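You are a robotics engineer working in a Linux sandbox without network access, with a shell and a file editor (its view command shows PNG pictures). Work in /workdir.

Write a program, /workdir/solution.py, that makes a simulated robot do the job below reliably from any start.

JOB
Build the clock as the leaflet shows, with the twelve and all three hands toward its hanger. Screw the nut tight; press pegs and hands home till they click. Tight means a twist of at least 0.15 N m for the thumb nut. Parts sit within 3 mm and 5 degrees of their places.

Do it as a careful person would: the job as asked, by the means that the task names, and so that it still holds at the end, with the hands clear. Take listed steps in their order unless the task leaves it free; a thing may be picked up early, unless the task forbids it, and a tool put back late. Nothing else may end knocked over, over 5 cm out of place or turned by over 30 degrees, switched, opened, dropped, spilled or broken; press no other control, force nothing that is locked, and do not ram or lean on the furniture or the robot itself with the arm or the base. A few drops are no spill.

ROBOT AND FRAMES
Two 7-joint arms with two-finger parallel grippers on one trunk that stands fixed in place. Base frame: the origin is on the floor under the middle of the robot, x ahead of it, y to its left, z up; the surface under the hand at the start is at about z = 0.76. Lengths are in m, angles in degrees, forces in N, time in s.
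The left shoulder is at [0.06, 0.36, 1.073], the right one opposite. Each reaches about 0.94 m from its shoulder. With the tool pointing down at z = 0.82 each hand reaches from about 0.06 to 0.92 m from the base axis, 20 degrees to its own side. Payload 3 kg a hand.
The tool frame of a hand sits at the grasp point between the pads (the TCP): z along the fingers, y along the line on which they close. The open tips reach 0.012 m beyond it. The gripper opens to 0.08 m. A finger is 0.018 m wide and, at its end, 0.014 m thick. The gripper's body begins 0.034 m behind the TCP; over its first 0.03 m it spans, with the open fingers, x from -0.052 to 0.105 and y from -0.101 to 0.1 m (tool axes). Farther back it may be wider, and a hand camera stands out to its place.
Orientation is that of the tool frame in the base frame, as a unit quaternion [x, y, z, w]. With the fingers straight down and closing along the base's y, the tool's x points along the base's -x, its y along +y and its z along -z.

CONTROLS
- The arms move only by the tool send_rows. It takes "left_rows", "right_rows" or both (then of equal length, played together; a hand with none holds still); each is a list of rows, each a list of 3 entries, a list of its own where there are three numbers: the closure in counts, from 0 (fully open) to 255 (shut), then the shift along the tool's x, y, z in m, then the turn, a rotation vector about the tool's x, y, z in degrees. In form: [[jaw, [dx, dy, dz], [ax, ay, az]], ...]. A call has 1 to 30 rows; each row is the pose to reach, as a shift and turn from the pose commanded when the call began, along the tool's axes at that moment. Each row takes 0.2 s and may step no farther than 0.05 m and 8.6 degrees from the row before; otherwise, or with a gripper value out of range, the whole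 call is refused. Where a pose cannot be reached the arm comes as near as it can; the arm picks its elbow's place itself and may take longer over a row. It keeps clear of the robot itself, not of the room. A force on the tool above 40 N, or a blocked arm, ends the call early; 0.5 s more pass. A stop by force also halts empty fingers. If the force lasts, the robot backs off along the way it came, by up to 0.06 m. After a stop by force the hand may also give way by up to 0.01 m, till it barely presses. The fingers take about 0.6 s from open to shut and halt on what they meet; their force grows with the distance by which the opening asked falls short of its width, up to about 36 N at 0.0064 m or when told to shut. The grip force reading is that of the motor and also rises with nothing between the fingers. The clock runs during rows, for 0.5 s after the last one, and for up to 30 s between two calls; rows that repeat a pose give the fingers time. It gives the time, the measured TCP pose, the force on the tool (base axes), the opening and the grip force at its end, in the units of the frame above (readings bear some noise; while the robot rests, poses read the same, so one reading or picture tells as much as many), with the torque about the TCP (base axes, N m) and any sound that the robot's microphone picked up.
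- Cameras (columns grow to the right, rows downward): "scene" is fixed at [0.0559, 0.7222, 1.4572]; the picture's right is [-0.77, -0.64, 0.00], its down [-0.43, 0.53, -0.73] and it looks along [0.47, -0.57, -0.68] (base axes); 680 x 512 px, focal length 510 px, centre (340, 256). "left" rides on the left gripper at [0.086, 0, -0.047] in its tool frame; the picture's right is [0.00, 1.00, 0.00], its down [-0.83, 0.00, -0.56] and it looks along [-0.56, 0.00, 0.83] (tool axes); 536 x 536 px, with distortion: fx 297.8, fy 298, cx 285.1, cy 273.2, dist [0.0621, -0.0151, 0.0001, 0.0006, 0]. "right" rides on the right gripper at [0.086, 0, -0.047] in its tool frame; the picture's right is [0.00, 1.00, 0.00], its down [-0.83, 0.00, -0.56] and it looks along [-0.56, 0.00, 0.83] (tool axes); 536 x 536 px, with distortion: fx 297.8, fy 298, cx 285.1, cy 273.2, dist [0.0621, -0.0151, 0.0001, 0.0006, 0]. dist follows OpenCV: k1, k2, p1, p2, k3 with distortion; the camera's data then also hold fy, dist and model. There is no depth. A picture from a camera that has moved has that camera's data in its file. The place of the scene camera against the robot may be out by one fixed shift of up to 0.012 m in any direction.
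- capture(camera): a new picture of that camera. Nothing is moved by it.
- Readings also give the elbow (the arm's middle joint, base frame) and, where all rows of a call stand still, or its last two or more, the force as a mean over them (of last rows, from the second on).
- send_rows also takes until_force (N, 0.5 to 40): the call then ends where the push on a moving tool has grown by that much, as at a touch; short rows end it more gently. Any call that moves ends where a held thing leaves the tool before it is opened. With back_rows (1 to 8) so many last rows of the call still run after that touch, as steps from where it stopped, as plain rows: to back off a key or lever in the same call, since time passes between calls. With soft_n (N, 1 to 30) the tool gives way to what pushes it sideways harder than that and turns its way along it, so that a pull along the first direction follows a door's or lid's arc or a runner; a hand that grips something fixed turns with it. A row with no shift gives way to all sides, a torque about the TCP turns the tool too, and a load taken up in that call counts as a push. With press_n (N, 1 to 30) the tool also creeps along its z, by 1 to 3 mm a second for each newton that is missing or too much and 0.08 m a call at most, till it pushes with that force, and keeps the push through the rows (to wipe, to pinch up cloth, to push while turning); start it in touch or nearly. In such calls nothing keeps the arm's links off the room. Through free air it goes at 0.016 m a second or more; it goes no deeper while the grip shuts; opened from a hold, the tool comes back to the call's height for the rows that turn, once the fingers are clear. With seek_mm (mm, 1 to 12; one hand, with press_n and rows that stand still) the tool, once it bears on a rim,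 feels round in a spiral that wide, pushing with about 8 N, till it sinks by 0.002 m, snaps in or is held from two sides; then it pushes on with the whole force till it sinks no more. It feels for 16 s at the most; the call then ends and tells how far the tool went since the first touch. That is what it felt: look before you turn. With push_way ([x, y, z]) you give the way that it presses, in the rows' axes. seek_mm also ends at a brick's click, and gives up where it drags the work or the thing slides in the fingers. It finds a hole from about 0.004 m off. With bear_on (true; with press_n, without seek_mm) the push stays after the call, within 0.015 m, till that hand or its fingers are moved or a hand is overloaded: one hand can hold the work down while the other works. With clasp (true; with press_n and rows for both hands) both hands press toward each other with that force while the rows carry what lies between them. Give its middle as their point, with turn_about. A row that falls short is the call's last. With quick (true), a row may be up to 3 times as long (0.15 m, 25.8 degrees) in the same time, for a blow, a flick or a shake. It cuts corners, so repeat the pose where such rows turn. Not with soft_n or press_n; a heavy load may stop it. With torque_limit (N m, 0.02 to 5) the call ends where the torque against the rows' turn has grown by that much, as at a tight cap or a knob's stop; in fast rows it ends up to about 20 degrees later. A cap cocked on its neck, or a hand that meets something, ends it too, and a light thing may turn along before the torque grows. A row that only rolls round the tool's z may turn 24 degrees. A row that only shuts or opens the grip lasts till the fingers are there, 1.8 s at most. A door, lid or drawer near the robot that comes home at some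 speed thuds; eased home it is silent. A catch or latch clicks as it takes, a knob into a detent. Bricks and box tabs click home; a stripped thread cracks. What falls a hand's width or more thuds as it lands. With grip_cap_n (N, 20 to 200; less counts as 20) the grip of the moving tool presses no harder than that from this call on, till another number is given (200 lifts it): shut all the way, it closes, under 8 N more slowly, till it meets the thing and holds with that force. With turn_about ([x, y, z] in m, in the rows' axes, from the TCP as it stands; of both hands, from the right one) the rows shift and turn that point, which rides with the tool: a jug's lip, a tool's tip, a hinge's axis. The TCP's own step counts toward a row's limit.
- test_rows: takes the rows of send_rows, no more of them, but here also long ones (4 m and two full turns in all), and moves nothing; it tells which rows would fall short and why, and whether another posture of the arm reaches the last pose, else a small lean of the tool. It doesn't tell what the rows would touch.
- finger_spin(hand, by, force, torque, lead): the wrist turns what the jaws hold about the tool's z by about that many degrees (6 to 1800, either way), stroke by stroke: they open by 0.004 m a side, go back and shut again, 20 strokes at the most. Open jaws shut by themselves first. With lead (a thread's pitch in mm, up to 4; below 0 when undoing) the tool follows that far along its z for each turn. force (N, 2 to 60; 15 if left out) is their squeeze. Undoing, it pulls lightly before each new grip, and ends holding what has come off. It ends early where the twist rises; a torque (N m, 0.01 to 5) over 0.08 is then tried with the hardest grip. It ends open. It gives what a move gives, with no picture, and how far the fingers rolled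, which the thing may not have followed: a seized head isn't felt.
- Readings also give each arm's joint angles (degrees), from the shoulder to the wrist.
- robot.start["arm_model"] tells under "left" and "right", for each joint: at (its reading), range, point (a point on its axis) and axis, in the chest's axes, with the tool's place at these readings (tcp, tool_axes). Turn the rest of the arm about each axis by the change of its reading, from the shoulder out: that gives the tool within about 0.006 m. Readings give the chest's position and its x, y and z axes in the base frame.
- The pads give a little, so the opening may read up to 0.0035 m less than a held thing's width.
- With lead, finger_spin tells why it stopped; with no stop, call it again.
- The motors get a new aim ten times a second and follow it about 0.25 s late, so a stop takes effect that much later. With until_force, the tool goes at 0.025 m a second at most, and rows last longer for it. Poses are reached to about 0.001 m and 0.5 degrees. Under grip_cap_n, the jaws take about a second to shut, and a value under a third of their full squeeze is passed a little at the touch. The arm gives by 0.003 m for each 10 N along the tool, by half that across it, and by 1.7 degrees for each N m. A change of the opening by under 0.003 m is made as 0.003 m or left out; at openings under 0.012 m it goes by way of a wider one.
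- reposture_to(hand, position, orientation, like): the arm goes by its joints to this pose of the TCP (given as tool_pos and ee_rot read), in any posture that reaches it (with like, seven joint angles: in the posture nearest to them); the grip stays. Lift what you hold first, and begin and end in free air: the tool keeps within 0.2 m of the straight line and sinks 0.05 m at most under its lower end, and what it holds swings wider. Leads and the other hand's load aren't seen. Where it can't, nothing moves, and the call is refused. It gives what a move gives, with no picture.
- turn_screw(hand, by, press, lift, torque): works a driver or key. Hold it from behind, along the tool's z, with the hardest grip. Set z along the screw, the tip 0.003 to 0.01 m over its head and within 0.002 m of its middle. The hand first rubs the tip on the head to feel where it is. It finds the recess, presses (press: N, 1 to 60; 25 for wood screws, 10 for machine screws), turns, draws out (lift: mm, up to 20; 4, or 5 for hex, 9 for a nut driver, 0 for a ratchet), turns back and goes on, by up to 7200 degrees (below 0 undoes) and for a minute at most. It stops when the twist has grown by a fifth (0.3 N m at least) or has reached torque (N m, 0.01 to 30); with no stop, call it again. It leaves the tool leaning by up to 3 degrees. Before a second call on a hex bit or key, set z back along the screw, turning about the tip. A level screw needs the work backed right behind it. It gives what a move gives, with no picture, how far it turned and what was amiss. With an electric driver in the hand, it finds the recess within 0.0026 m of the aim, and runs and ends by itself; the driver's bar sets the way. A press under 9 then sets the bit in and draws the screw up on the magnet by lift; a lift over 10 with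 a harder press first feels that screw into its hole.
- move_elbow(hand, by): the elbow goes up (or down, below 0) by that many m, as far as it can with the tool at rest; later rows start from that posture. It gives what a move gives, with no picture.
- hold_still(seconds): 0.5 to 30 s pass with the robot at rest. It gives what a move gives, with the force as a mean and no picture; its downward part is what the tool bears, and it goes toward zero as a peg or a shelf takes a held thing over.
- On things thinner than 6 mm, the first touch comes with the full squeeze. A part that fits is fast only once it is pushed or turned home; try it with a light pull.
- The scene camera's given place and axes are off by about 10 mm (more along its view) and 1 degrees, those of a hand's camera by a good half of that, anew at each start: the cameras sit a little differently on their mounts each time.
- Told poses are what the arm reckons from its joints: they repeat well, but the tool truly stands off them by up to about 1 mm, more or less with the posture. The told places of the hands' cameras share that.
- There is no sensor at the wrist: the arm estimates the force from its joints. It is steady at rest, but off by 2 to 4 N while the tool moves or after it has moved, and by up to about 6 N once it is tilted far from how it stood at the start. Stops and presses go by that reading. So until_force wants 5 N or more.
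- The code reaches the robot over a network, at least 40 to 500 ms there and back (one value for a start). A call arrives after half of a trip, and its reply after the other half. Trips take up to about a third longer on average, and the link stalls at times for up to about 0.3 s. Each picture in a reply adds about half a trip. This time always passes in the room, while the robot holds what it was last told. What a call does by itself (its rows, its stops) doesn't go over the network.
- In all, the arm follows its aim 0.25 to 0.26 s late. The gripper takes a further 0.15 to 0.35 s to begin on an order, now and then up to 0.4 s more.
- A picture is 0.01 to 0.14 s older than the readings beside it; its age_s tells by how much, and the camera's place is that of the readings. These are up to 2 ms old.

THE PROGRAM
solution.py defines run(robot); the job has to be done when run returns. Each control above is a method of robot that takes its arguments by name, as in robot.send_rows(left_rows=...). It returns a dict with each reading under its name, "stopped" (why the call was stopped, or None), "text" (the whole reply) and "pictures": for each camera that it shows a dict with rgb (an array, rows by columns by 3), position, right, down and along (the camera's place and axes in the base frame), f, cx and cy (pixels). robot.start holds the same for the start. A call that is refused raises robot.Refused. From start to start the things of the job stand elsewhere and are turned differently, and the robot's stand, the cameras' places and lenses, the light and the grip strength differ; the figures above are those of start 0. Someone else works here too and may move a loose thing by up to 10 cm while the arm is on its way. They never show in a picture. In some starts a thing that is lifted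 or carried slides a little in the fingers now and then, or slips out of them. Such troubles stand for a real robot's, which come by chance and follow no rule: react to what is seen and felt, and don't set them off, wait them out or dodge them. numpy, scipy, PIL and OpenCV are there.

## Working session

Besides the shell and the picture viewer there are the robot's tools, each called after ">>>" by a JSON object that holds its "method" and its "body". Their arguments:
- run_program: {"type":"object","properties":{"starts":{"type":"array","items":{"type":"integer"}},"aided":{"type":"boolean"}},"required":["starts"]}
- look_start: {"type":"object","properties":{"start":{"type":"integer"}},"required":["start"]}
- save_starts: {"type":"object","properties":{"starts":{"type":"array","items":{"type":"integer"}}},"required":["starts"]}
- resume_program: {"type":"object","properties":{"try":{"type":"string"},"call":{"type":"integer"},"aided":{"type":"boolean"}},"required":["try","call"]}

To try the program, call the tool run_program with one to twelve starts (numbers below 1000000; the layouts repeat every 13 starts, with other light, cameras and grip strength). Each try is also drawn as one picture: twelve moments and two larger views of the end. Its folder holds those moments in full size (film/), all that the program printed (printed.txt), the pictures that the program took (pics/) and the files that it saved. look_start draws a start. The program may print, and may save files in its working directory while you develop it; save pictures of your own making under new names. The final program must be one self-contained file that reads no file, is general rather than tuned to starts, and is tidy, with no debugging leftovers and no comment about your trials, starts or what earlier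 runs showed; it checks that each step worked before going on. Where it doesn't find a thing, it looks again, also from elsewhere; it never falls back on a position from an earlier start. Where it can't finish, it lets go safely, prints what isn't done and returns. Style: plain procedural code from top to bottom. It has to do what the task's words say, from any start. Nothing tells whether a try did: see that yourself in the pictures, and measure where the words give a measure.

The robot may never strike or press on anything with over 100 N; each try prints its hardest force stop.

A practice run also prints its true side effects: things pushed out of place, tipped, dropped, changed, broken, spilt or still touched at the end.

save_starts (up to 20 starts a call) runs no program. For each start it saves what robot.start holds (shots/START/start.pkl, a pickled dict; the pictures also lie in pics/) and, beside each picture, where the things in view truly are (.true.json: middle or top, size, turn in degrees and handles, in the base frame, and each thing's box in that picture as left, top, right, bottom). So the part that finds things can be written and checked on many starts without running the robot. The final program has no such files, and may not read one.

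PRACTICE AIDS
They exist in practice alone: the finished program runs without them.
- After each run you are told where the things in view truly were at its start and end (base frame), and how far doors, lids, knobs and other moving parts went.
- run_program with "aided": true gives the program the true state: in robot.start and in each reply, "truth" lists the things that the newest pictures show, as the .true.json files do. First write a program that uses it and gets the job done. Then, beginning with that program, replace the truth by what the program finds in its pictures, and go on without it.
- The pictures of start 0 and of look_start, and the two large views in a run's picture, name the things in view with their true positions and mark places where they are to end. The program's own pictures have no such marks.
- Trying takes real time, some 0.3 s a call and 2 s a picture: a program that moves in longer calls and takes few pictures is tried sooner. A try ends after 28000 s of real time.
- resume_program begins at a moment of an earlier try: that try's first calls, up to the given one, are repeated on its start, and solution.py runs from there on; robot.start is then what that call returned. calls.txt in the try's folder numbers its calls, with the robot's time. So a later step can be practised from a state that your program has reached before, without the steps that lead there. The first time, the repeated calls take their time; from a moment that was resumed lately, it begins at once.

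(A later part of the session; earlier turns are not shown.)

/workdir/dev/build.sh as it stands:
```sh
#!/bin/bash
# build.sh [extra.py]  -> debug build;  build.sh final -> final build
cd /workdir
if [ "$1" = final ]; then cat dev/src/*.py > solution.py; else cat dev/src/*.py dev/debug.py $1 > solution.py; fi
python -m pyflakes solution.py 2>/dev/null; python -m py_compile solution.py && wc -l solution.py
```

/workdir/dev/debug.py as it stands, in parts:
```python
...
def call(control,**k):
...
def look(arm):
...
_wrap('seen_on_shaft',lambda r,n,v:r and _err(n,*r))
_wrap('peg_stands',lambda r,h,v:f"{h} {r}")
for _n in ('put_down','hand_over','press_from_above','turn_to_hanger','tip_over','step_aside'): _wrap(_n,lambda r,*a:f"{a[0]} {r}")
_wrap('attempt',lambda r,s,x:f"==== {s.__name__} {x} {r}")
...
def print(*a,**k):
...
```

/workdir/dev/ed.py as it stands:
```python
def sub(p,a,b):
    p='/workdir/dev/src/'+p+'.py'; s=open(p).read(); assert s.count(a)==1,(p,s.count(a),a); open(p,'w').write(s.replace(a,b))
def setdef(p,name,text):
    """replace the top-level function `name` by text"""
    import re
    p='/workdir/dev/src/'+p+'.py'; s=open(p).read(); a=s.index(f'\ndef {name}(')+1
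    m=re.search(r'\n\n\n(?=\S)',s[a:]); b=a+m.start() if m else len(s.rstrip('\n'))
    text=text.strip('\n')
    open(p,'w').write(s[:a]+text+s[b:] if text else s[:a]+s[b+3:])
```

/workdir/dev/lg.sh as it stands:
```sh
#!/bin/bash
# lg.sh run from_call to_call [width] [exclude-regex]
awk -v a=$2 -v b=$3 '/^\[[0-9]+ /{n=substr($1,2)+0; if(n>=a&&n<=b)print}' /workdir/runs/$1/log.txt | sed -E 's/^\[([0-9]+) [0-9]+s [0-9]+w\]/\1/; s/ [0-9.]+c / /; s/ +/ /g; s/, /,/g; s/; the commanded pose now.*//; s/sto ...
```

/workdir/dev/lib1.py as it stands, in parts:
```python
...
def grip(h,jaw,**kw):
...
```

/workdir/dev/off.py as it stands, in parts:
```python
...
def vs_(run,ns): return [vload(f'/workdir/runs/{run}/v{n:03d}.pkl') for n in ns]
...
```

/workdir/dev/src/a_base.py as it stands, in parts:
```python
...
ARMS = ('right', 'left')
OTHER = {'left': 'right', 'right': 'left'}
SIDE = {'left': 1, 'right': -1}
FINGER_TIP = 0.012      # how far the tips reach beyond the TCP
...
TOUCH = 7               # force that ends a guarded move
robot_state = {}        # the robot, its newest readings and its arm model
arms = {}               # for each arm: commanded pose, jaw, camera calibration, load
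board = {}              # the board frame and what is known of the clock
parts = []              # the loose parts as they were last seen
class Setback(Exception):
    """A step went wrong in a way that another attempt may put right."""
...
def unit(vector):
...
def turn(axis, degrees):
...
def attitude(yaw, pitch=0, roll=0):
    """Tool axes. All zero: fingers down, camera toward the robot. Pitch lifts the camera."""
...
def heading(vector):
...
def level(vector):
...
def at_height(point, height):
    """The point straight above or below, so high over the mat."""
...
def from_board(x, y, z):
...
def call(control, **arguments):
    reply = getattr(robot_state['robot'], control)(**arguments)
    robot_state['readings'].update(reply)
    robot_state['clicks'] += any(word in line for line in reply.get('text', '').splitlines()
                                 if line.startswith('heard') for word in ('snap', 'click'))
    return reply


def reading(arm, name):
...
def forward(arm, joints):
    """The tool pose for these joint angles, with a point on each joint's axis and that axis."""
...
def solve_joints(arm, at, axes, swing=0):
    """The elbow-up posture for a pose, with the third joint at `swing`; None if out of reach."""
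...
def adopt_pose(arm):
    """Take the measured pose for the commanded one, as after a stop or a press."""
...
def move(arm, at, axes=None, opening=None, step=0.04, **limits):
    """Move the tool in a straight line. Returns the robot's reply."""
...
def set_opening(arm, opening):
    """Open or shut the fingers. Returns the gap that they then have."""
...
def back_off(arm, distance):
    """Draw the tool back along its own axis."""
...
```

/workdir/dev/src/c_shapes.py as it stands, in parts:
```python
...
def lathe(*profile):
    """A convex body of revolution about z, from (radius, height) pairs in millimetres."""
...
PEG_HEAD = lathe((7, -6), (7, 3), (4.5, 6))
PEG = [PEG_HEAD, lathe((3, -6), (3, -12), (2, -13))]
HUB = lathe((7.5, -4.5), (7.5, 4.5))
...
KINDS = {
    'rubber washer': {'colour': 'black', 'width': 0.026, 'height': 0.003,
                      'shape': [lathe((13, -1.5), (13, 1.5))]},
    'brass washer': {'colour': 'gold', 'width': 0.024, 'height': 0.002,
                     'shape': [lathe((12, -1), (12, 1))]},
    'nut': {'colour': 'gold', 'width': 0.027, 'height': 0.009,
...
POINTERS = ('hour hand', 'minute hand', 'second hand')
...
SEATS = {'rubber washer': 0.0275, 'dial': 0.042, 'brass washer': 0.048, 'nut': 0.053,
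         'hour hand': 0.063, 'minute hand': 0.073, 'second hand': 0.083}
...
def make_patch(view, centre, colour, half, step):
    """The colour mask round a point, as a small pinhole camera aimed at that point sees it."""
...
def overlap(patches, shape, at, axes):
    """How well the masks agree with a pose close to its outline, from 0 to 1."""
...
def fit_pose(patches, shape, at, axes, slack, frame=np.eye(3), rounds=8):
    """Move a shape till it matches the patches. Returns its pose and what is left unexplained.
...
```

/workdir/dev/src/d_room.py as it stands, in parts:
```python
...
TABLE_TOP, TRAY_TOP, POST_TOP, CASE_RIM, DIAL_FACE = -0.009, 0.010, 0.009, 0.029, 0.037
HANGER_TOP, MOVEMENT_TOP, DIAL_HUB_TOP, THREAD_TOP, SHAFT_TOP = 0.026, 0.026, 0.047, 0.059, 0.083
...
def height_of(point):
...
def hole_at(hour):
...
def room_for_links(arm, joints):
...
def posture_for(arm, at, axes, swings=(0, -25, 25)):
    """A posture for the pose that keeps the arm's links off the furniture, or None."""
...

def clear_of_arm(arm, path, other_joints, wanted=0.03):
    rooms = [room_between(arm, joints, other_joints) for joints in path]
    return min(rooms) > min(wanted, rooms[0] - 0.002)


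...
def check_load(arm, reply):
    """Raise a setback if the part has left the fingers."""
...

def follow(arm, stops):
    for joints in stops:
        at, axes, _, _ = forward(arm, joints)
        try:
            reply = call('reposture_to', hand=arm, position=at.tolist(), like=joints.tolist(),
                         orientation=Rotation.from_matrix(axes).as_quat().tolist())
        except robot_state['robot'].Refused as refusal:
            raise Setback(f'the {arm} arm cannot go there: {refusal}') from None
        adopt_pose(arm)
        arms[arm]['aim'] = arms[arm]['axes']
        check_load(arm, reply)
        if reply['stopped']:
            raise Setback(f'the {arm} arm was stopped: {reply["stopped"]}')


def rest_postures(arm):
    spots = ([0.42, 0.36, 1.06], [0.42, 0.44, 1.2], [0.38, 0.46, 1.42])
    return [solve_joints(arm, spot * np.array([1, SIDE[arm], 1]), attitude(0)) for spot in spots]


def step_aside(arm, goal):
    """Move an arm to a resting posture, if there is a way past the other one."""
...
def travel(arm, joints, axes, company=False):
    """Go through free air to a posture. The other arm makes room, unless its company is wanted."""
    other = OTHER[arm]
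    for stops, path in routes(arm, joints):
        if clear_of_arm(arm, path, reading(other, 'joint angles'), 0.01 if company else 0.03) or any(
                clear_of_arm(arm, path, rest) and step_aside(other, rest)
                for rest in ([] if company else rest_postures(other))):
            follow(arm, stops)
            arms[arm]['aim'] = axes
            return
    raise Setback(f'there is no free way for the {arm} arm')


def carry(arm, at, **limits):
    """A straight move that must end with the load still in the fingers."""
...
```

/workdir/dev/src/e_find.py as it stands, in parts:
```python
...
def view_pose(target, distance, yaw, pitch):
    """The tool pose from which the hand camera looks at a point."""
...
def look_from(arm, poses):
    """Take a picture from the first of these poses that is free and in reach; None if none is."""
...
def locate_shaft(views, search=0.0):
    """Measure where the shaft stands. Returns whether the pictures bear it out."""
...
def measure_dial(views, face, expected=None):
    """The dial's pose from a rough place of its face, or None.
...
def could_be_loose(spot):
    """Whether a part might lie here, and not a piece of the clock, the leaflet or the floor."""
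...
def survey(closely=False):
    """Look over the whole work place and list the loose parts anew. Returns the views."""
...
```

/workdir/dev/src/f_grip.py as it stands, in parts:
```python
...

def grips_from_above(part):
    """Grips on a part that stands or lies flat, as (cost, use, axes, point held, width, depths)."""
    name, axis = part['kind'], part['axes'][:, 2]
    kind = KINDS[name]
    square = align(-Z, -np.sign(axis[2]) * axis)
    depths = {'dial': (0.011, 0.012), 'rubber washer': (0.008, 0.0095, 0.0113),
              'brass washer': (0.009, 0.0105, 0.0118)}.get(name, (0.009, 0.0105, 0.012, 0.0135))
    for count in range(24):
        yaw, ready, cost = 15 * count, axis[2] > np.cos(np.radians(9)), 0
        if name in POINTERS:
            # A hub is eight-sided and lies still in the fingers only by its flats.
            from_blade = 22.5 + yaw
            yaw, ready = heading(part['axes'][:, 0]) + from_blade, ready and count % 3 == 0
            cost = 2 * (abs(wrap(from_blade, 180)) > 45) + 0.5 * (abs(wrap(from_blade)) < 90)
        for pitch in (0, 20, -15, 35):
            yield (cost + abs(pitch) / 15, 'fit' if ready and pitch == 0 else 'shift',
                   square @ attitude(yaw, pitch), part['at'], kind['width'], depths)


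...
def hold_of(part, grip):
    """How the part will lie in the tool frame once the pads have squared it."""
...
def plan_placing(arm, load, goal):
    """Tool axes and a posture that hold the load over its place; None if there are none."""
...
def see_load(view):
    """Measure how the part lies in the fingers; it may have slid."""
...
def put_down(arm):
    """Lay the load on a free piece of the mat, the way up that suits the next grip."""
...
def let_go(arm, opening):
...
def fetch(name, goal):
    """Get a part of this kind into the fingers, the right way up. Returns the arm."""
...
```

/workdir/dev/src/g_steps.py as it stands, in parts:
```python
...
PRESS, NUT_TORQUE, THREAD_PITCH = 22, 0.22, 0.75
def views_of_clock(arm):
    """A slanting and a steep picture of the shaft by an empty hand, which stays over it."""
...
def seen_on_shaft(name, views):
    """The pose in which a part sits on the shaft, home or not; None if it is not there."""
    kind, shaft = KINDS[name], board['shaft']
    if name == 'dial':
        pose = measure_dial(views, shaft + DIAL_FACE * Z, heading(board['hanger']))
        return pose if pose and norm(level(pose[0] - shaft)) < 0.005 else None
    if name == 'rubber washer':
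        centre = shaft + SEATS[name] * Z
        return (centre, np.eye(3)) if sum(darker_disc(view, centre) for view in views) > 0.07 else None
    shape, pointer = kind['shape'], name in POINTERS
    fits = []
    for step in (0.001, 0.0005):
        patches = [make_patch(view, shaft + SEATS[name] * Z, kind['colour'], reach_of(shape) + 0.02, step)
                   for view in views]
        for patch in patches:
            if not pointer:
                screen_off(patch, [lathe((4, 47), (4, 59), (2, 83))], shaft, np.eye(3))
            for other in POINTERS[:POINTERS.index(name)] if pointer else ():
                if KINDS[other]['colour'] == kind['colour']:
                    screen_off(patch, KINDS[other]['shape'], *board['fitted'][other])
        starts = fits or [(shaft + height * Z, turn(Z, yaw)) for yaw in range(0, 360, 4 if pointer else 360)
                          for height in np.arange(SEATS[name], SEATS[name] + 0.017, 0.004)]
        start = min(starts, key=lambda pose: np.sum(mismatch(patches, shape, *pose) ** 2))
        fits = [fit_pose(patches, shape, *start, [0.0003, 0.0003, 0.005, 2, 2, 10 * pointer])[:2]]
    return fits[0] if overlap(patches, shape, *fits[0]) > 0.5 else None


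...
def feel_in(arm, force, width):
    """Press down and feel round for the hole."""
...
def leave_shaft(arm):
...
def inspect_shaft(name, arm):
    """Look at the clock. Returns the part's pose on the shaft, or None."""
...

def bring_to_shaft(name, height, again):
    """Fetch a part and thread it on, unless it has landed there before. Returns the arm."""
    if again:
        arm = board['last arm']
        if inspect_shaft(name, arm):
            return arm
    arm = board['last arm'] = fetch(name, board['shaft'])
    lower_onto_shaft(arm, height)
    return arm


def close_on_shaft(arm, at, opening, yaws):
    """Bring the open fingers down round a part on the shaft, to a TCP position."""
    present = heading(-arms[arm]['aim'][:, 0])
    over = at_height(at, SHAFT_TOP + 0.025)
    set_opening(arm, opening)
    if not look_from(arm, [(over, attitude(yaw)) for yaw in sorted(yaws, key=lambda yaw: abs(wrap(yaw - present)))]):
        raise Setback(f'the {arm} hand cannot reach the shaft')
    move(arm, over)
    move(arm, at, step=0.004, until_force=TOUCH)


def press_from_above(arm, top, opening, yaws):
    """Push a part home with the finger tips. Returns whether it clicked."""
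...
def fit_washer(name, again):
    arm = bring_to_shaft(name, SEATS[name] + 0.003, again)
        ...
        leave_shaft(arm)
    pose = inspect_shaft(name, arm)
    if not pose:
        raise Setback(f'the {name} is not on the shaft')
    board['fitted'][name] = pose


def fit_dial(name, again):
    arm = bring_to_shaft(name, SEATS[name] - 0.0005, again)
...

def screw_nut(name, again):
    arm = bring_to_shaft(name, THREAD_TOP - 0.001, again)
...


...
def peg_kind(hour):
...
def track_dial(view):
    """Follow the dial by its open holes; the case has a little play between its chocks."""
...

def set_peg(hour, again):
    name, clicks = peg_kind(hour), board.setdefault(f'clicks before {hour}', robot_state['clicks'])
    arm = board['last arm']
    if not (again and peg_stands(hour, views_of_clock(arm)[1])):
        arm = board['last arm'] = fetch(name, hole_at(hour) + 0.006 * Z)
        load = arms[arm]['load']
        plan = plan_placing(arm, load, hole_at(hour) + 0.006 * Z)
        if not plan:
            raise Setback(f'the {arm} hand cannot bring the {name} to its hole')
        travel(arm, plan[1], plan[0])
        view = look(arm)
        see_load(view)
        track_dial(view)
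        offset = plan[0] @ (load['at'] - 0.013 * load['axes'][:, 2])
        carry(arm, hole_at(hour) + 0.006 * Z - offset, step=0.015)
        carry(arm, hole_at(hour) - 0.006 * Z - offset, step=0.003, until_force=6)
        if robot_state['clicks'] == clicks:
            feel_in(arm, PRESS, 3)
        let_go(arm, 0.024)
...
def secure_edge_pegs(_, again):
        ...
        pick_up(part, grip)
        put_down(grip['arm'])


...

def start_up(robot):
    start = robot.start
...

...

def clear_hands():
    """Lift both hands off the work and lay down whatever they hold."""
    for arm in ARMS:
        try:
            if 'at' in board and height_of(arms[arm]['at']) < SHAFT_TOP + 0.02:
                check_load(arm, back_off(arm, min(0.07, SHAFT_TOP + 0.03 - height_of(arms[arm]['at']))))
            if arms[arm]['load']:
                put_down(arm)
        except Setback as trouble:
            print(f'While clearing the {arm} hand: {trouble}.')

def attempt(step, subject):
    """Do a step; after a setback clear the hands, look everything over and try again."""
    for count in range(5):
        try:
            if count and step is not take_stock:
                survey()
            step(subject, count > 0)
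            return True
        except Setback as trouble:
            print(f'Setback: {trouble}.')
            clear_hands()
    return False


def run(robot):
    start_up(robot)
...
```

View /tmp/o.png

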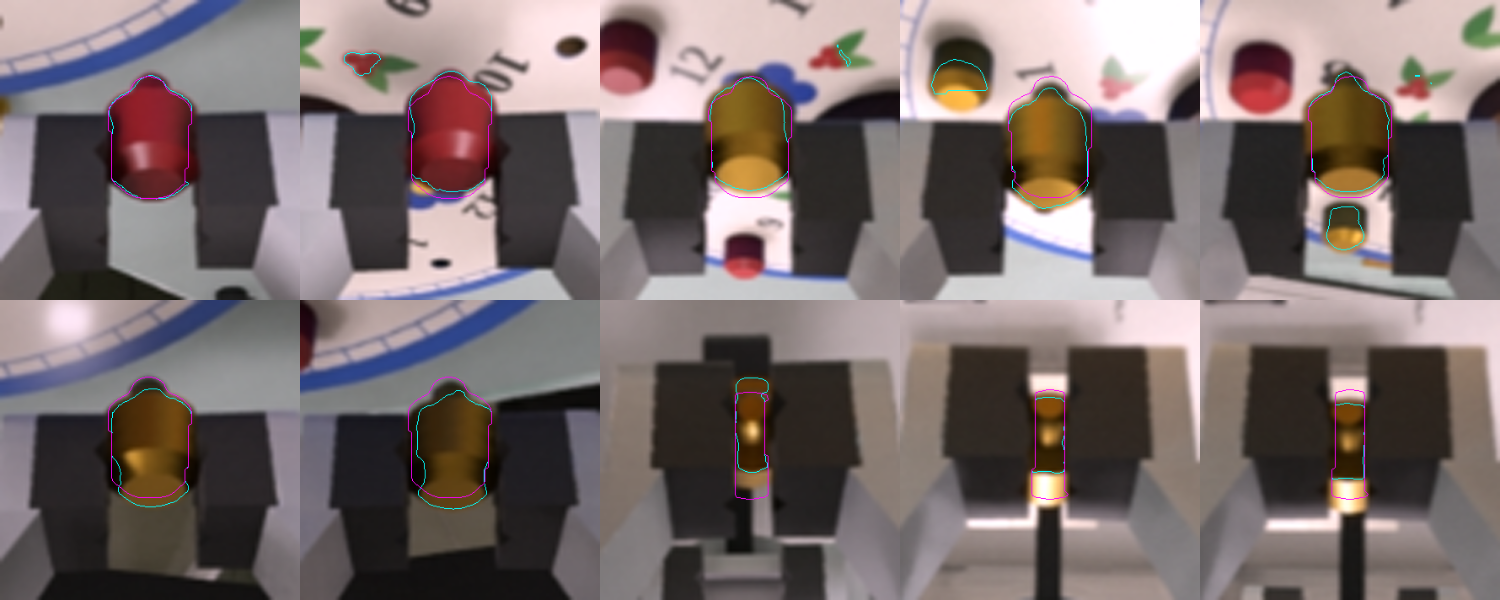

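```bash
cd /workdir/dev; cat > t1.py <<'E'
from off import *
v=vs_('024_start2',[60])[0]
for W in ((.495,-.27),(.645,-.32),(.495,-.37),(.595,-.32),(.545,-.37),(.645,-.27)):
    board['at']=np.array([W[0]-.015,W[1]+.145,.769]); board['axes']=np.eye(3)
    for m in ((0,-.035,.15),(0,0.06,.15)):
      out=[]
      for arm in ARMS:
        axes=attitude(-90*SIDE[arm],-90); o=[]
        for sw in (0,-20,-40,-60):
            j=solve_joints(arm,from_board(*m)-0.05*axes[:,2],axes,sw)
            o.append('-' if j is None else f"{room_for_links(arm,j):.2f}")
        out.append(o)
      print(W,m,out)
print(solve_joints('left',from_board(0,0,.15),attitude(-90,-90),-20),solve_joints('right',from_board(0,0,.15),attitude(90,-90),-20))
E
python t1.py
```

```text
(0.495, -0.27) (0, -0.035, 0.15) [['0.11', '0.11', '0.11', '0.11'], ['0.14', '0.14', '0.14', '0.14']]
(0.495, -0.27) (0, 0.06, 0.15) [['0.15', '0.15', '0.15', '0.15'], ['0.14', '0.14', '0.14', '0.14']]
(0.645, -0.32) (0, -0.035, 0.15) [['0.11', '0.11', '0.11', '0.11'], ['0.14', '0.14', '0.14', '0.14']]
(0.645, -0.32) (0, 0.06, 0.15) [['0.16', '0.16', '0.16', '0.16'], ['0.14', '0.14', '0.14', '0.14']]
(0.495, -0.37) (0, -0.035, 0.15) [['0.11', '0.11', '0.11', '0.11'], ['0.14', '0.14', '0.14', '-']]
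(0.495, -0.37) (0, 0.06, 0.15) [['0.16', '0.16', '0.16', '0.16'], ['0.14', '0.14', '0.14', '0.14']]
(0.595, -0.32) (0, -0.035, 0.15) [['0.11', '0.11', '0.11', '0.11'], ['0.14', '0.14', '0.14', '0.14']]
(0.595, -0.32) (0, 0.06, 0.15) [['0.16', '0.16', '0.16', '0.16'], ['0.14', '0.14', '0.14', '0.14']]
(0.545, -0.37) (0, -0.035, 0.15) [['0.11', '0.11', '0.11', '0.11'], ['0.14', '0.14', '0.14', '-']]
(0.545, -0.37) (0, 0.06, 0.15) [['0.16', '0.16', '0.16', '0.16'], ['0.14', '0.14', '0.14', '0.14']]
(0.645, -0.27) (0, -0.035, 0.15) [['0.11', '0.11', '0.11', '0.11'], ['0.14', '0.14', '0.14', '0.14']]
(0.645, -0.27) (0, 0.06, 0.15) [['0.15', '0.15', '0.15', '0.15'], ['0.14', '0.14', '0.14', '0.14']]
[  44.504    47.1337  -20.       96.7837  122.671    81.808  -140.5486] [  20.9311   38.2762  -20.      112.3684  100.6551   97.8033 -147.6552]
```

```bash
cd /workdir/dev; cat > e1.py <<'E'
from ed import *
sub('a_base',"""    reply = getattr(robot_state['robot'], control)(**arguments)
""","""    robot = robot_state['robot']
    try:
        reply = getattr(robot, control)(**arguments)
    except robot.Refused as refusal:
        raise Setback(f'{control} was refused: {refusal}') from None
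""")
setdef('d_room','follow','''
def follow(arm, stops):
    """Go from posture to posture. A way that the robot refuses is tried in shorter pieces."""
    for joints in stops:
        at, axes, _, _ = forward(arm, joints)
        try:
            reply = call('reposture_to', hand=arm, position=at.tolist(), like=joints.tolist(),
                         orientation=Rotation.from_matrix(axes).as_quat().tolist())
        except Setback:
            start = reading(arm, 'joint angles')
            if np.abs(joints - start).max() > 12:
                follow(arm, [(start + joints) / 2, joints])
                continue
            reply = move(arm, at, axes, step=0.02)
        adopt_pose(arm)
        arms[arm]['aim'] = arms[arm]['axes']
        check_load(arm, reply)
        if reply['stopped'] or norm(arms[arm]['at'] - at) > 0.01:
            raise Setback(f'the {arm} arm did not get where it was sent')
''')
sub('d_room',"wanted=0.03):","wanted=0.05):")
sub('d_room',"0.01 if company else 0.03)","0.01 if company else 0.05)")
sub('f_grip',"""        for pitch in (0, 20, -15, 35):
            yield""","""        if name in POINTERS and axis[2] < 0 and count % 3 == 0:
            yield cost, 'turn over', square @ attitude(yaw), part['at'], kind['width'], (HALF_GRIP,)
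        for pitch in (0, 20, -15, 35):
            yield""")
sub('f_grip',"""def grips_from_above(part):""","""HALF_GRIP = 0.0125      # at this depth the fingers leave half of a hub free for the other hand


def grips_from_above(part):""")
setdef('f_grip','hand_over','''
def taking_pose(giver):
    """The tool pose in which the other hand takes the load.

    It takes a peg by the head, from the side, and anything else face to face.
    """
    state = arms[giver]
    load = state['load']
    if 'peg' in load['kind']:
        along = -load['axes'][:, 2]
        closing = unit(along * along[1] - Y)
        at, axes = load['at'] - 0.009 * along, np.c_[np.cross(closing, along), closing, along]
    else:
        at, axes = np.array([load['at'][0], 0, 2 * FINGER_TIP + 0.0008]), turn(X, 180)
    return at, axes


def hand_over(giver):
    """Pass the load to the other hand: a peg to be held by its head, another part turned over."""
    taker, load = OTHER[giver], arms[giver]['load']
    name, width = load['kind'], KINDS[load['kind']]['width']
    yaw = heading(board['axes'][:, 0]) - 90 * SIDE[giver]
    if 'peg' in name:
        lean = np.degrees(np.arctan2(-load['axes'][2, 2], -load['axes'][0, 2]))
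        meeting, axes = from_board(0, -0.035, 0.1), attitude(yaw, -45 + lean / 2)
    else:
        meeting, axes = from_board(0, -0.035, 0.16), attitude(yaw, -90)
    offset, relative = taking_pose(giver)
    waiting = meeting + axes @ (offset - 0.085 * relative[:, 2])
    postures = [posture_for(arm, at, way, (-20, 0, -40))
                for arm, at, way in ((giver, meeting, axes), (taker, waiting, axes @ relative))]
    if any(joints is None for joints in postures):
        raise Setback('the hands cannot meet over the tray')
    travel(giver, postures[0], axes)
    travel(taker, postures[1], axes @ relative, company=True)
    see_load(look(giver))
    offset, relative = taking_pose(giver)
    at, axes = arms[giver]['at'] + arms[giver]['axes'] @ offset, arms[giver]['axes'] @ relative
    move(taker, at - 0.04 * axes[:, 2], axes, width + 0.012)
    look(taker)
    move(taker, at - 0.025 * axes[:, 2])
    if move(taker, at, step=0.005, until_force=TOUCH)['stopped']:
        back_off(taker, 0.0008)
    if (at - arms[taker]['at']) @ axes[:, 2] > 0.003 or abs(set_opening(taker, 0) + 0.0012 - width) > 0.0025:
        set_opening(taker, width + 0.012)
        check_load(giver, back_off(taker, 0.07))
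        raise Setback(f'the {taker} hand could not take the {name}')
    let_go(giver, load['width'] + 0.014)
    arms[taker]['load'] = {'kind': name, 'at': relative.T @ (load['at'] - offset), 'width': width,
                           'axes': relative.T @ load['axes'], 'resting': attitude(0)}
    carry(taker, at - 0.07 * axes[:, 2], step=0.025)
    return taker
''')
sub('f_grip',"""        put_down(grip['arm'])
    raise Setback(f'the {name} does not come""","""        put_down(hand_over(grip['arm']) if grip['use'] == 'turn over' else grip['arm'])
    raise Setback(f'the {name} does not come""")
sub('g_steps',"""    return fits[0] if overlap(patches, shape, *fits[0]) > 0.5 else None""",
"""    high_enough = height_of(fits[0][0]) > SEATS[name] - 0.0035
    return fits[0] if high_enough and overlap(patches, shape, *fits[0]) > 0.5 else None""")
sub('g_steps',"over = at_height(at, SHAFT_TOP + 0.025)","over = at_height(at, SHAFT_TOP + 0.03)")
setdef('g_steps','screw_nut','''
def spin_tight(arm):
    """Spin the nut down its thread. Returns whether it came tight."""
    for _ in range(5):
        reply = call('finger_spin', hand=arm, by=1800, lead=THREAD_PITCH, torque=NUT_TORQUE)
        adopt_pose(arm)
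        arms[arm]['aim'] = arms[arm]['axes']
        if 'torque asked' in (reply['stopped'] or ''):
            return True
    return False


def turn_nut_over(arm, pose):
    """Lift the nut off the shaft and lay it down the other way up."""
    close_on_shaft(arm, at_height(board['shaft'], height_of(pose[0]) + HALF_GRIP), 0.036, range(0, 360, 15))
    set_opening(arm, 0)
    arms[arm]['load'] = hold_of({'kind': 'nut', 'at': pose[0], 'axes': np.eye(3)},
                                {'at': arms[arm]['at'], 'axes': arms[arm]['aim'], 'width': KINDS['nut']['width']})
    if carry(arm, at_height(arms[arm]['at'], SHAFT_TOP + 0.045), step=0.005, until_force=8)['stopped']:
        leave_shaft(arm)
        raise Setback('the nut does not come off')
    put_down(hand_over(arm))


def screw_nut(name, again):
    arm = bring_to_shaft(name, THREAD_TOP - 0.001, again)
    if not arms[arm]['load']:
        height = height_of(find_on_shaft(name, arm)[0])
        close_on_shaft(arm, at_height(board['shaft'], height + 0.008), 0.036, range(0, 360, 15))
    arms[arm]['load'] = None
    tight = spin_tight(arm)
    leave_shaft(arm)
    views = views_of_clock(arm)
    pose = seen_on_shaft(name, views)
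    if pose and not tight:
        turn_nut_over(arm, pose)
    if not (pose and tight):
        raise Setback('the nut did not come tight')
    board['fitted'][name] = pose
    locate_shaft(views)
    pose = measure_dial(views, board['face'], board['twelve'])
    if pose:
        board.update(face=pose[0] - 0.005 * Z, twelve=heading(pose[1][:, 0]))
''')
sub('g_steps','''def bring_to_shaft(''','''def find_on_shaft(name, arm):
    pose = inspect_shaft(name, arm)
    if not pose:
        raise Setback(f'the {name} is not on the shaft')
    return pose


def bring_to_shaft(''')
sub('g_steps','''    pose = inspect_shaft(name, arm)
    if not pose:
        raise Setback(f'the {name} is not on the shaft')
    board['fitted'][name] = pose


def fit_dial''','''    board['fitted'][name] = find_on_shaft(name, arm)


def fit_dial''')
sub('g_steps','''        pose = inspect_shaft(name, arm)
        if not pose:
            raise Setback(f'the {name} is not on the shaft')
        if off_hanger''','''        pose = find_on_shaft(name, arm)
        if off_hanger''')
setdef('g_steps','peg_stands','''
def peg_stands(arm, hour):
    """Look whether a peg of the right colour stands upright in this hour's hole."""
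    head = hole_at(hour) + 0.006 * Z
    present = heading(-arms[arm]['aim'][:, 0])
    view = look_from(arm, [view_pose(head, 0.15, present + extra, 25) for extra in (0, 45, -45, 90, -90, 180)])
    if not view:
        raise Setback(f'the {arm} hand cannot look at the hole of the {hour}')
    track_dial(view)
    head = hole_at(hour) + 0.006 * Z
    patches = [make_patch(view, head, KINDS[peg_kind(hour)]['colour'], 0.018, 0.0005)]
    at, axes, _ = fit_pose(patches, [PEG_CAP], head, np.eye(3), [0.003, 0.003, 0.002, 0, 0, 0])
    return overlap(patches, [PEG_CAP], at, axes) > 0.6 and norm(level(at - head)) < 0.0025


def touch_with_peg(arm, spot):
    """Lower the held peg's tip on a place of the dial. Returns how high the tool then stands."""
    load = arms[arm]['load']
    at = spot - arms[arm]['aim'] @ (load['at'] - 0.013 * load['axes'][:, 2])
    if norm(level(at - arms[arm]['at'])) < 0.012:
        carry(arm, arms[arm]['at'] + 0.003 * Z)
    carry(arm, at + 0.004 * Z, step=0.015)
    carry(arm, at - 0.005 * Z, step=0.002, until_force=6)
    return arms[arm]['at'][2]


def insert_peg(arm, hour):
    """Find the hole by touch, where the tip goes deeper than beside it, and press the peg in."""
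    hole = hole_at(hour)
    plan = plan_placing(arm, arms[arm]['load'], hole + 0.006 * Z)
    if not plan:
        raise Setback(f'the {arm} hand cannot bring the peg to the hole of the {hour}')
    axes, joints = plan
    travel(arm, joints, axes)
    view = look(arm)
    see_load(view)
    track_dial(view)
    hole = hole_at(hour)
    beside = touch_with_peg(arm, hole + 0.009 * axes[:, 0])
    for x, y in ((0, 0), (1.7, 0), (-1.7, 0), (0, 1.5), (0, -1.5), (3.4, 0), (-3.4, 0), (0, 0)):
        if touch_with_peg(arm, hole + level(axes @ [x, y, 0]) / 1000) < beside - 0.0007:
            break
    feel_in(arm, PRESS, 3)
    let_go(arm, 0.024)
    move(arm, at_height(arms[arm]['at'], DIAL_FACE + 0.055), step=0.025)
''')
setdef('g_steps','set_peg','''
def set_peg(hour, again):
    name, hole = peg_kind(hour), hole_at(hour)
    clicks = board.setdefault(f'clicks before {hour}', robot_state['clicks'])
    if robot_state['clicks'] == clicks and not (again and peg_stands(board['last arm'], hour)):
        board['last arm'] = fetch(name, hole + 0.006 * Z)
        insert_peg(board['last arm'], hour)
    for _ in range(3):
        if robot_state['clicks'] > clicks:
            board['pegs'].append(hour)
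            parts[:] = [part for part in parts if could_be_loose(part['at'])]
            return
        if not peg_stands(board['last arm'], hour):
            raise Setback(f'the {name} does not stand in the hole of the {hour}')
        yaws = heading(hole - board['face']) + np.array([0, 180, 30, -30, 150, -150])
        press_from_above(board['last arm'], hole_at(hour) + 0.012 * Z, 0, yaws)
    raise Setback(f'the peg of the {hour} does not click')
''')
sub('c_shapes',"PEG = [PEG_HEAD,","PEG_CAP = lathe((7, 3), (4.5, 6))        # an upright peg's sides look dark\nPEG = [PEG_HEAD,")
setdef('g_steps','clear_hands','''
def clear_hands():
    """Lift both hands off the work and lay down whatever they hold."""
    for arm in ARMS:
        if 'at' in board and height_of(arms[arm]['at']) < SHAFT_TOP + 0.02:
            check_load(arm, back_off(arm, min(0.07, SHAFT_TOP + 0.03 - height_of(arms[arm]['at']))))
        if arms[arm]['load']:
            put_down(arm)
''')
setdef('g_steps','attempt','''
def attempt(step, subject):
    """Do a step; after a setback clear the hands, look everything over and try again."""
    for count in range(ATTEMPTS):
        try:
            if count:
                clear_hands()
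            if count and step not in (take_stock, draw_back):
                survey()
            step(subject, count > 0)
            return True
        except Setback as trouble:
            print(f'Setback: {trouble}.')
    return False
''')
sub('g_steps','''def attempt(''','''def draw_back(_, again):
    clear_hands()
    for arm in ARMS:
        if not any(step_aside(arm, rest) for rest in rest_postures(arm)):
            move(arm, arms[arm]['at'] + 0.1 * Z)


def attempt(''')
sub('g_steps','''    for arm in ARMS:
        try:
            any(step_aside(arm, rest) for rest in rest_postures(arm))
        except Setback as trouble:
            print(f'While drawing back: {trouble}.')
''','''    attempt(draw_back, None)
''')
sub('g_steps','''def start_up(robot):''','''ATTEMPTS = 8


def start_up(robot):''')
E
python e1.py; sed -i "s/_wrap('peg_stands',lambda r,h,v:f\"{h} {r}\")/_wrap('peg_stands',lambda r,a,h:f\"{h} {r}\")/" debug.py; ./build.sh
```

```text
2107 solution.py
```

```bash
cd /workdir; dev/lg.sh 024_start2 620 650 230 "prior|plan_grip" | tail -8; tail -5 runs/024_start2/printed.txt; cat > dev/x4.py <<'E'

def _run(robot):
    start_up(robot)
    attempt(take_stock,None)
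    for s in ((fit_washer,'rubber washer'),(fit_dial,'dial'),(fit_washer,'brass washer'),(screw_nut,'nut'),(set_peg,12),(set_peg,1),*((press_hand,n) for n in POINTERS)):
        if not attempt(*s): break
    attempt(draw_back,None)
ATTEMPTS=3
E
dev/build.sh dev/x4.py
```

```text
639 look_again v167 gold peg b[69.9,-129.9,7.4] up-0.00 hd110.8 err[0.2,-0.8,0.3] true yaw111 tilt90 q0.90 n2
643 pick_up v167 right hand over gap 0.0048
644 reposture_to right {} [0.6575,-0.2758,0.8243] F [-0.4,-2.1,-0.5] gap 0.0 ['stopped (right hand): the held thing left the tool; the commanded pose is now the measured one']
644 PRINT Setback: the gold peg slipped out of the fingers.
645 attempt v167 ==== set_peg 7 False
646 step_aside v167 right True
647 step_aside v167 left True
647 PRINT Not done: peg 7,peg 8,peg 10,peg 11,hour hand,minute hand,second hand.
Setback: the right arm cannot go there: it found no way there; nothing moved.
Setback: the right arm cannot go there: it found no way there; nothing moved.
Setback: the right arm cannot go there: it found no way there; nothing moved.
Setback: the gold peg slipped out of the fingers.
Not done: peg 7, peg 8, peg 10, peg 11, hour hand, minute hand, second hand.
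2115 solution.py
```

>>> {"method": "run_program", "body": {"starts": [12,6,1,7], "aided": true}}

```text
start 12: the program ran to its end; ended at 617 s after 342 calls; force stops 0; side effects: none; picture: runs/027_start12/film.png
truly, at the start (base frame, m): rubber washer middle [0.545, -0.37, 0.779], turned -90.0 degrees; clock dial middle [0.552, 0.344, 0.778], turned -79.0 degrees; brass washer middle [0.485, -0.37, 0.779], turned -90.0 degrees; thumb nut middle [0.594, -0.343, 0.773], turned 160.0 degrees; gold hour peg middle [0.486, -0.159, 0.781], turned -90.0 degrees; gold hour peg middle [0.606, -0.191, 0.776], turned -8.0 degrees; red hour peg middle [0.346, 0.032, 0.776], turned 125.0 degrees; gold hour peg middle [0.486, -0.247, 0.781], turned -90.0 degrees; gold hour peg middle [0.514, -0.463, 0.767], turned -178.0 degrees; red hour peg middle [0.379, -0.36, 0.776], turned 111.0 degrees; gold hour peg middle [0.328, -0.283, 0.776], turned 93.0 degrees; gold hour peg middle [0.486, -0.203, 0.781], turned -90.0 degrees; red hour peg middle [0.703, -0.193, 0.767], turned 112.0 degrees; gold hour peg middle [0.622, -0.413, 0.776], turned 80.0 degrees; gold hour peg middle [0.53, -0.159, 0.781], turned -90.0 degrees; red hour peg middle [0.635, -0.105, 0.776], turned 12.0 degrees
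truly, at the end (base frame, m): clock dial middle [0.47, 0.001, 0.807], turned -89.0 degrees; thumb nut middle [0.471, 0.001, 0.822], turned 175.0 degrees; gold hour peg middle [0.486, -0.159, 0.781], turned -90.0 degrees; gold hour peg middle [0.606, -0.191, 0.776], turned -8.0 degrees; red hour peg middle [0.346, 0.032, 0.776], turned 125.0 degrees; gold hour peg middle [0.533, -0.034, 0.808], turned -165.0 degrees; gold hour peg middle [0.514, -0.463, 0.767], turned -178.0 degrees; red hour peg middle [0.379, -0.36, 0.776], turned 111.0 degrees; gold hour peg middle [0.328, -0.283, 0.776], turned 93.0 degrees; gold hour peg middle [0.486, -0.203, 0.781], turned -90.0 degrees; red hour peg middle [0.703, -0.193, 0.767], turned 112.0 degrees; gold hour peg middle [0.623, -0.413, 0.776], turned 80.0 degrees; gold hour peg middle [0.53, -0.159, 0.781], turned -90.0 degrees; red hour peg middle [0.542, 0.003, 0.808], turned -118.0 degrees; hour hand middle [0.492, 0.0, 0.832], turned -91.0 degrees; minute hand middle [0.507, -0.001, 0.842], turned -93.0 degrees

start 6: the program ran to its end; ended at 702 s after 372 calls; force stops 0; side effects: none; picture: runs/027_start6/film.png
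truly, at the start (base frame, m): rubber washer middle [0.645, -0.27, 0.779], turned -90.0 degrees; clock dial middle [0.638, 0.389, 0.778], turned -101.0 degrees; brass washer middle [0.585, -0.27, 0.779], turned -90.0 degrees; thumb nut middle [0.674, -0.36, 0.764], turned 114.0 degrees; gold hour peg middle [0.542, -0.139, 0.776], turned 168.0 degrees; gold hour peg middle [0.78, -0.216, 0.767], turned -3.0 degrees; red hour peg middle [0.63, -0.103, 0.781], turned -90.0 degrees; gold hour peg middle [0.586, -0.147, 0.781], turned -90.0 degrees; gold hour peg middle [0.536, -0.215, 0.776], turned -175.0 degrees; red hour peg middle [0.488, -0.276, 0.776], turned 180.0 degrees; gold hour peg middle [0.63, -0.147, 0.781], turned -90.0 degrees; gold hour peg middle [0.467, -0.136, 0.776], turned -164.0 degrees; red hour peg middle [0.729, 0.124, 0.776], turned 167.0 degrees; gold hour peg middle [0.568, -0.37, 0.767], turned 20.0 degrees; gold hour peg middle [0.63, -0.059, 0.781], turned -90.0 degrees; red hour peg middle [0.771, -0.079, 0.767], turned 145.0 degrees
truly, at the end (base frame, m): clock dial middle [0.569, 0.099, 0.807], turned -89.0 degrees; thumb nut middle [0.57, 0.099, 0.822], turned 79.0 degrees; gold hour peg middle [0.542, -0.135, 0.776], turned 101.0 degrees; gold hour peg middle [0.586, -0.147, 0.781], turned -90.0 degrees; gold hour peg middle [0.535, -0.211, 0.776], turned 105.0 degrees; red hour peg middle [0.488, -0.272, 0.776], turned 100.0 degrees; gold hour peg middle [0.465, -0.133, 0.776], turned 116.0 degrees; red hour peg middle [0.729, 0.12, 0.776], turned -93.0 degrees; gold hour peg middle [0.568, -0.37, 0.767], turned 20.0 degrees; gold hour peg middle [0.63, -0.059, 0.781], turned -90.0 degrees; red hour peg middle [0.771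, -0.079, 0.767], turned 145.0 degrees; hour hand middle [0.591, 0.099, 0.832], turned -91.0 degrees; minute hand middle [0.606, 0.1, 0.842], turned -89.0 degrees; second hand middle [0.608, 0.099, 0.852], turned -91.0 degrees; clock case middle [0.588, 0.1, 0.81], turned -89.0 degrees; clock work board middle [0.585, 0.1, 0.777], turned -90.0 degrees
Setback: the minute hand cannot be gripped where it lies.

start 1: the program ran to its end; ended at 595 s after 288 calls; force stops 0; side effects: none; picture: runs/027_start1/film.png
truly, at the start (base frame, m): rubber washer middle [0.645, -0.27, 0.779], turned -90.0 degrees; clock dial middle [0.59, 0.488, 0.778], turned -120.0 degrees; brass washer middle [0.585, -0.27, 0.779], turned -90.0 degrees; thumb nut middle [0.551, -0.198, 0.773], turned 178.0 degrees; gold hour peg middle [0.406, 0.155, 0.767], turned 138.0 degrees; gold hour peg middle [0.746, 0.073, 0.776], turned 64.0 degrees; red hour peg middle [0.658, -0.025, 0.776], turned 118.0 degrees; gold hour peg middle [0.423, -0.057, 0.776], turned -115.0 degrees; gold hour peg middle [0.716, -0.25, 0.776], turned 128.0 degrees; red hour peg middle [0.724, -0.205, 0.776], turned 179.0 degrees; gold hour peg middle [0.558, -0.127, 0.776], turned 151.0 degrees; gold hour peg middle [0.427, 0.087, 0.776], turned 70.0 degrees; red hour peg middle [0.779, -0.101, 0.767], turned -39.0 degrees; gold hour peg middle [0.582, -0.341, 0.767], turned 20.0 degrees; gold hour peg middle [0.63, -0.059, 0.781], turned -90.0 degrees; red hour peg middle [0.764, -0.323, 0.767], turned -14.0 degrees
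truly, at the end (base frame, m): clock dial middle [0.571, 0.1, 0.807], turned -90.0 degrees; thumb nut middle [0.571, 0.1, 0.822], turned -110.0 degrees; gold hour peg middle [0.406, 0.155, 0.767], turned 138.0 degrees; gold hour peg middle [0.746, 0.073, 0.776], turned 64.0 degrees; red hour peg middle [0.658, -0.025, 0.776], turned 118.0 degrees; gold hour peg middle [0.424, -0.057, 0.776], turned -115.0 degrees; gold hour peg middle [0.716, -0.25, 0.776], turned 128.0 degrees; red hour peg middle [0.724, -0.205, 0.776], turned 179.0 degrees; gold hour peg middle [0.558, -0.127, 0.776], turned 151.0 degrees; gold hour peg middle [0.427, 0.087, 0.776], turned 70.0 degrees; red hour peg middle [0.779, -0.101, 0.767], turned -39.0 degrees; gold hour peg middle [0.582, -0.341, 0.767], turned 20.0 degrees; gold hour peg middle [0.633, 0.064, 0.809], turned -59.0 degrees; red hour peg middle [0.643, 0.1, 0.808], turned 134.0 degrees; hour hand middle [0.593, 0.1, 0.832], turned -89.0 degrees; minute hand middle [0.608, 0.101, 0.842], turned -88.0 degrees

start 7: the program ran to its end; ended at 256 s after 157 calls; force stops 0; side effects: none; picture: runs/027_start7/film.png
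truly, at the start (base frame, m): rubber washer middle [0.645, -0.27, 0.779], turned -90.0 degrees; clock dial middle [0.591, 0.441, 0.778], turned -7.0 degrees; brass washer middle [0.585, -0.27, 0.779], turned -90.0 degrees; thumb nut middle [0.506, -0.327, 0.77], turned 106.0 degrees; gold hour peg middle [0.428, -0.177, 0.776], turned 151.0 degrees; gold hour peg middle [0.722, -0.075, 0.776], turned 39.0 degrees; red hour peg middle [0.553, -0.126, 0.776], turned 104.0 degrees; gold hour peg middle [0.477, -0.145, 0.776], turned 177.0 degrees; gold hour peg middle [0.658, -0.335, 0.769], turned -77.0 degrees; red hour peg middle [0.734, -0.317, 0.776], turned 68.0 degrees; gold hour peg middle [0.63, -0.147, 0.781], turned -90.0 degrees; gold hour peg middle [0.586, -0.103, 0.781], turned -90.0 degrees; red hour peg middle [0.769, 0.119, 0.767], turned 47.0 degrees; gold hour peg middle [0.566, -0.36, 0.767], turned 142.0 degrees; gold hour peg middle [0.437, -0.235, 0.776], turned 95.0 degrees; red hour peg middle [0.783, -0.132, 0.767], turned 172.0 degrees
truly, at the end (base frame, m): clock dial middle [0.569, 0.1, 0.807], turned -89.0 degrees; brass washer middle [0.57, 0.1, 0.817], turned -90.0 degrees; thumb nut middle [0.506, -0.327, 0.77], turned 106.0 degrees; gold hour peg middle [0.424, -0.175, 0.776], turned 152.0 degrees; gold hour peg middle [0.725, -0.072, 0.776], turned 45.0 degrees; red hour peg middle [0.552, -0.122, 0.776], turned 106.0 degrees; gold hour peg middle [0.473, -0.145, 0.776], turned -178.0 degrees; gold hour peg middle [0.658, -0.335, 0.769], turned -77.0 degrees; red hour peg middle [0.735, -0.314, 0.776], turned 70.0 degrees; gold hour peg middle [0.63, -0.147, 0.781], turned -90.0 degrees; gold hour peg middle [0.586, -0.103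, 0.781], turned -90.0 degrees; red hour peg middle [0.769, 0.119, 0.767], turned 47.0 degrees; gold hour peg middle [0.566, -0.36, 0.767], turned 142.0 degrees; gold hour peg middle [0.441, -0.233, 0.776], turned 33.0 degrees; red hour peg middle [0.783, -0.132, 0.767], turned 172.0 degrees; hour hand middle [0.505, -0.061, 0.773], turned 180.0 degrees
Setback: the right arm did not get where it was sent.
Setback: the right arm did not get where it was sent.
Setback: the right arm did not get where it was sent.
```

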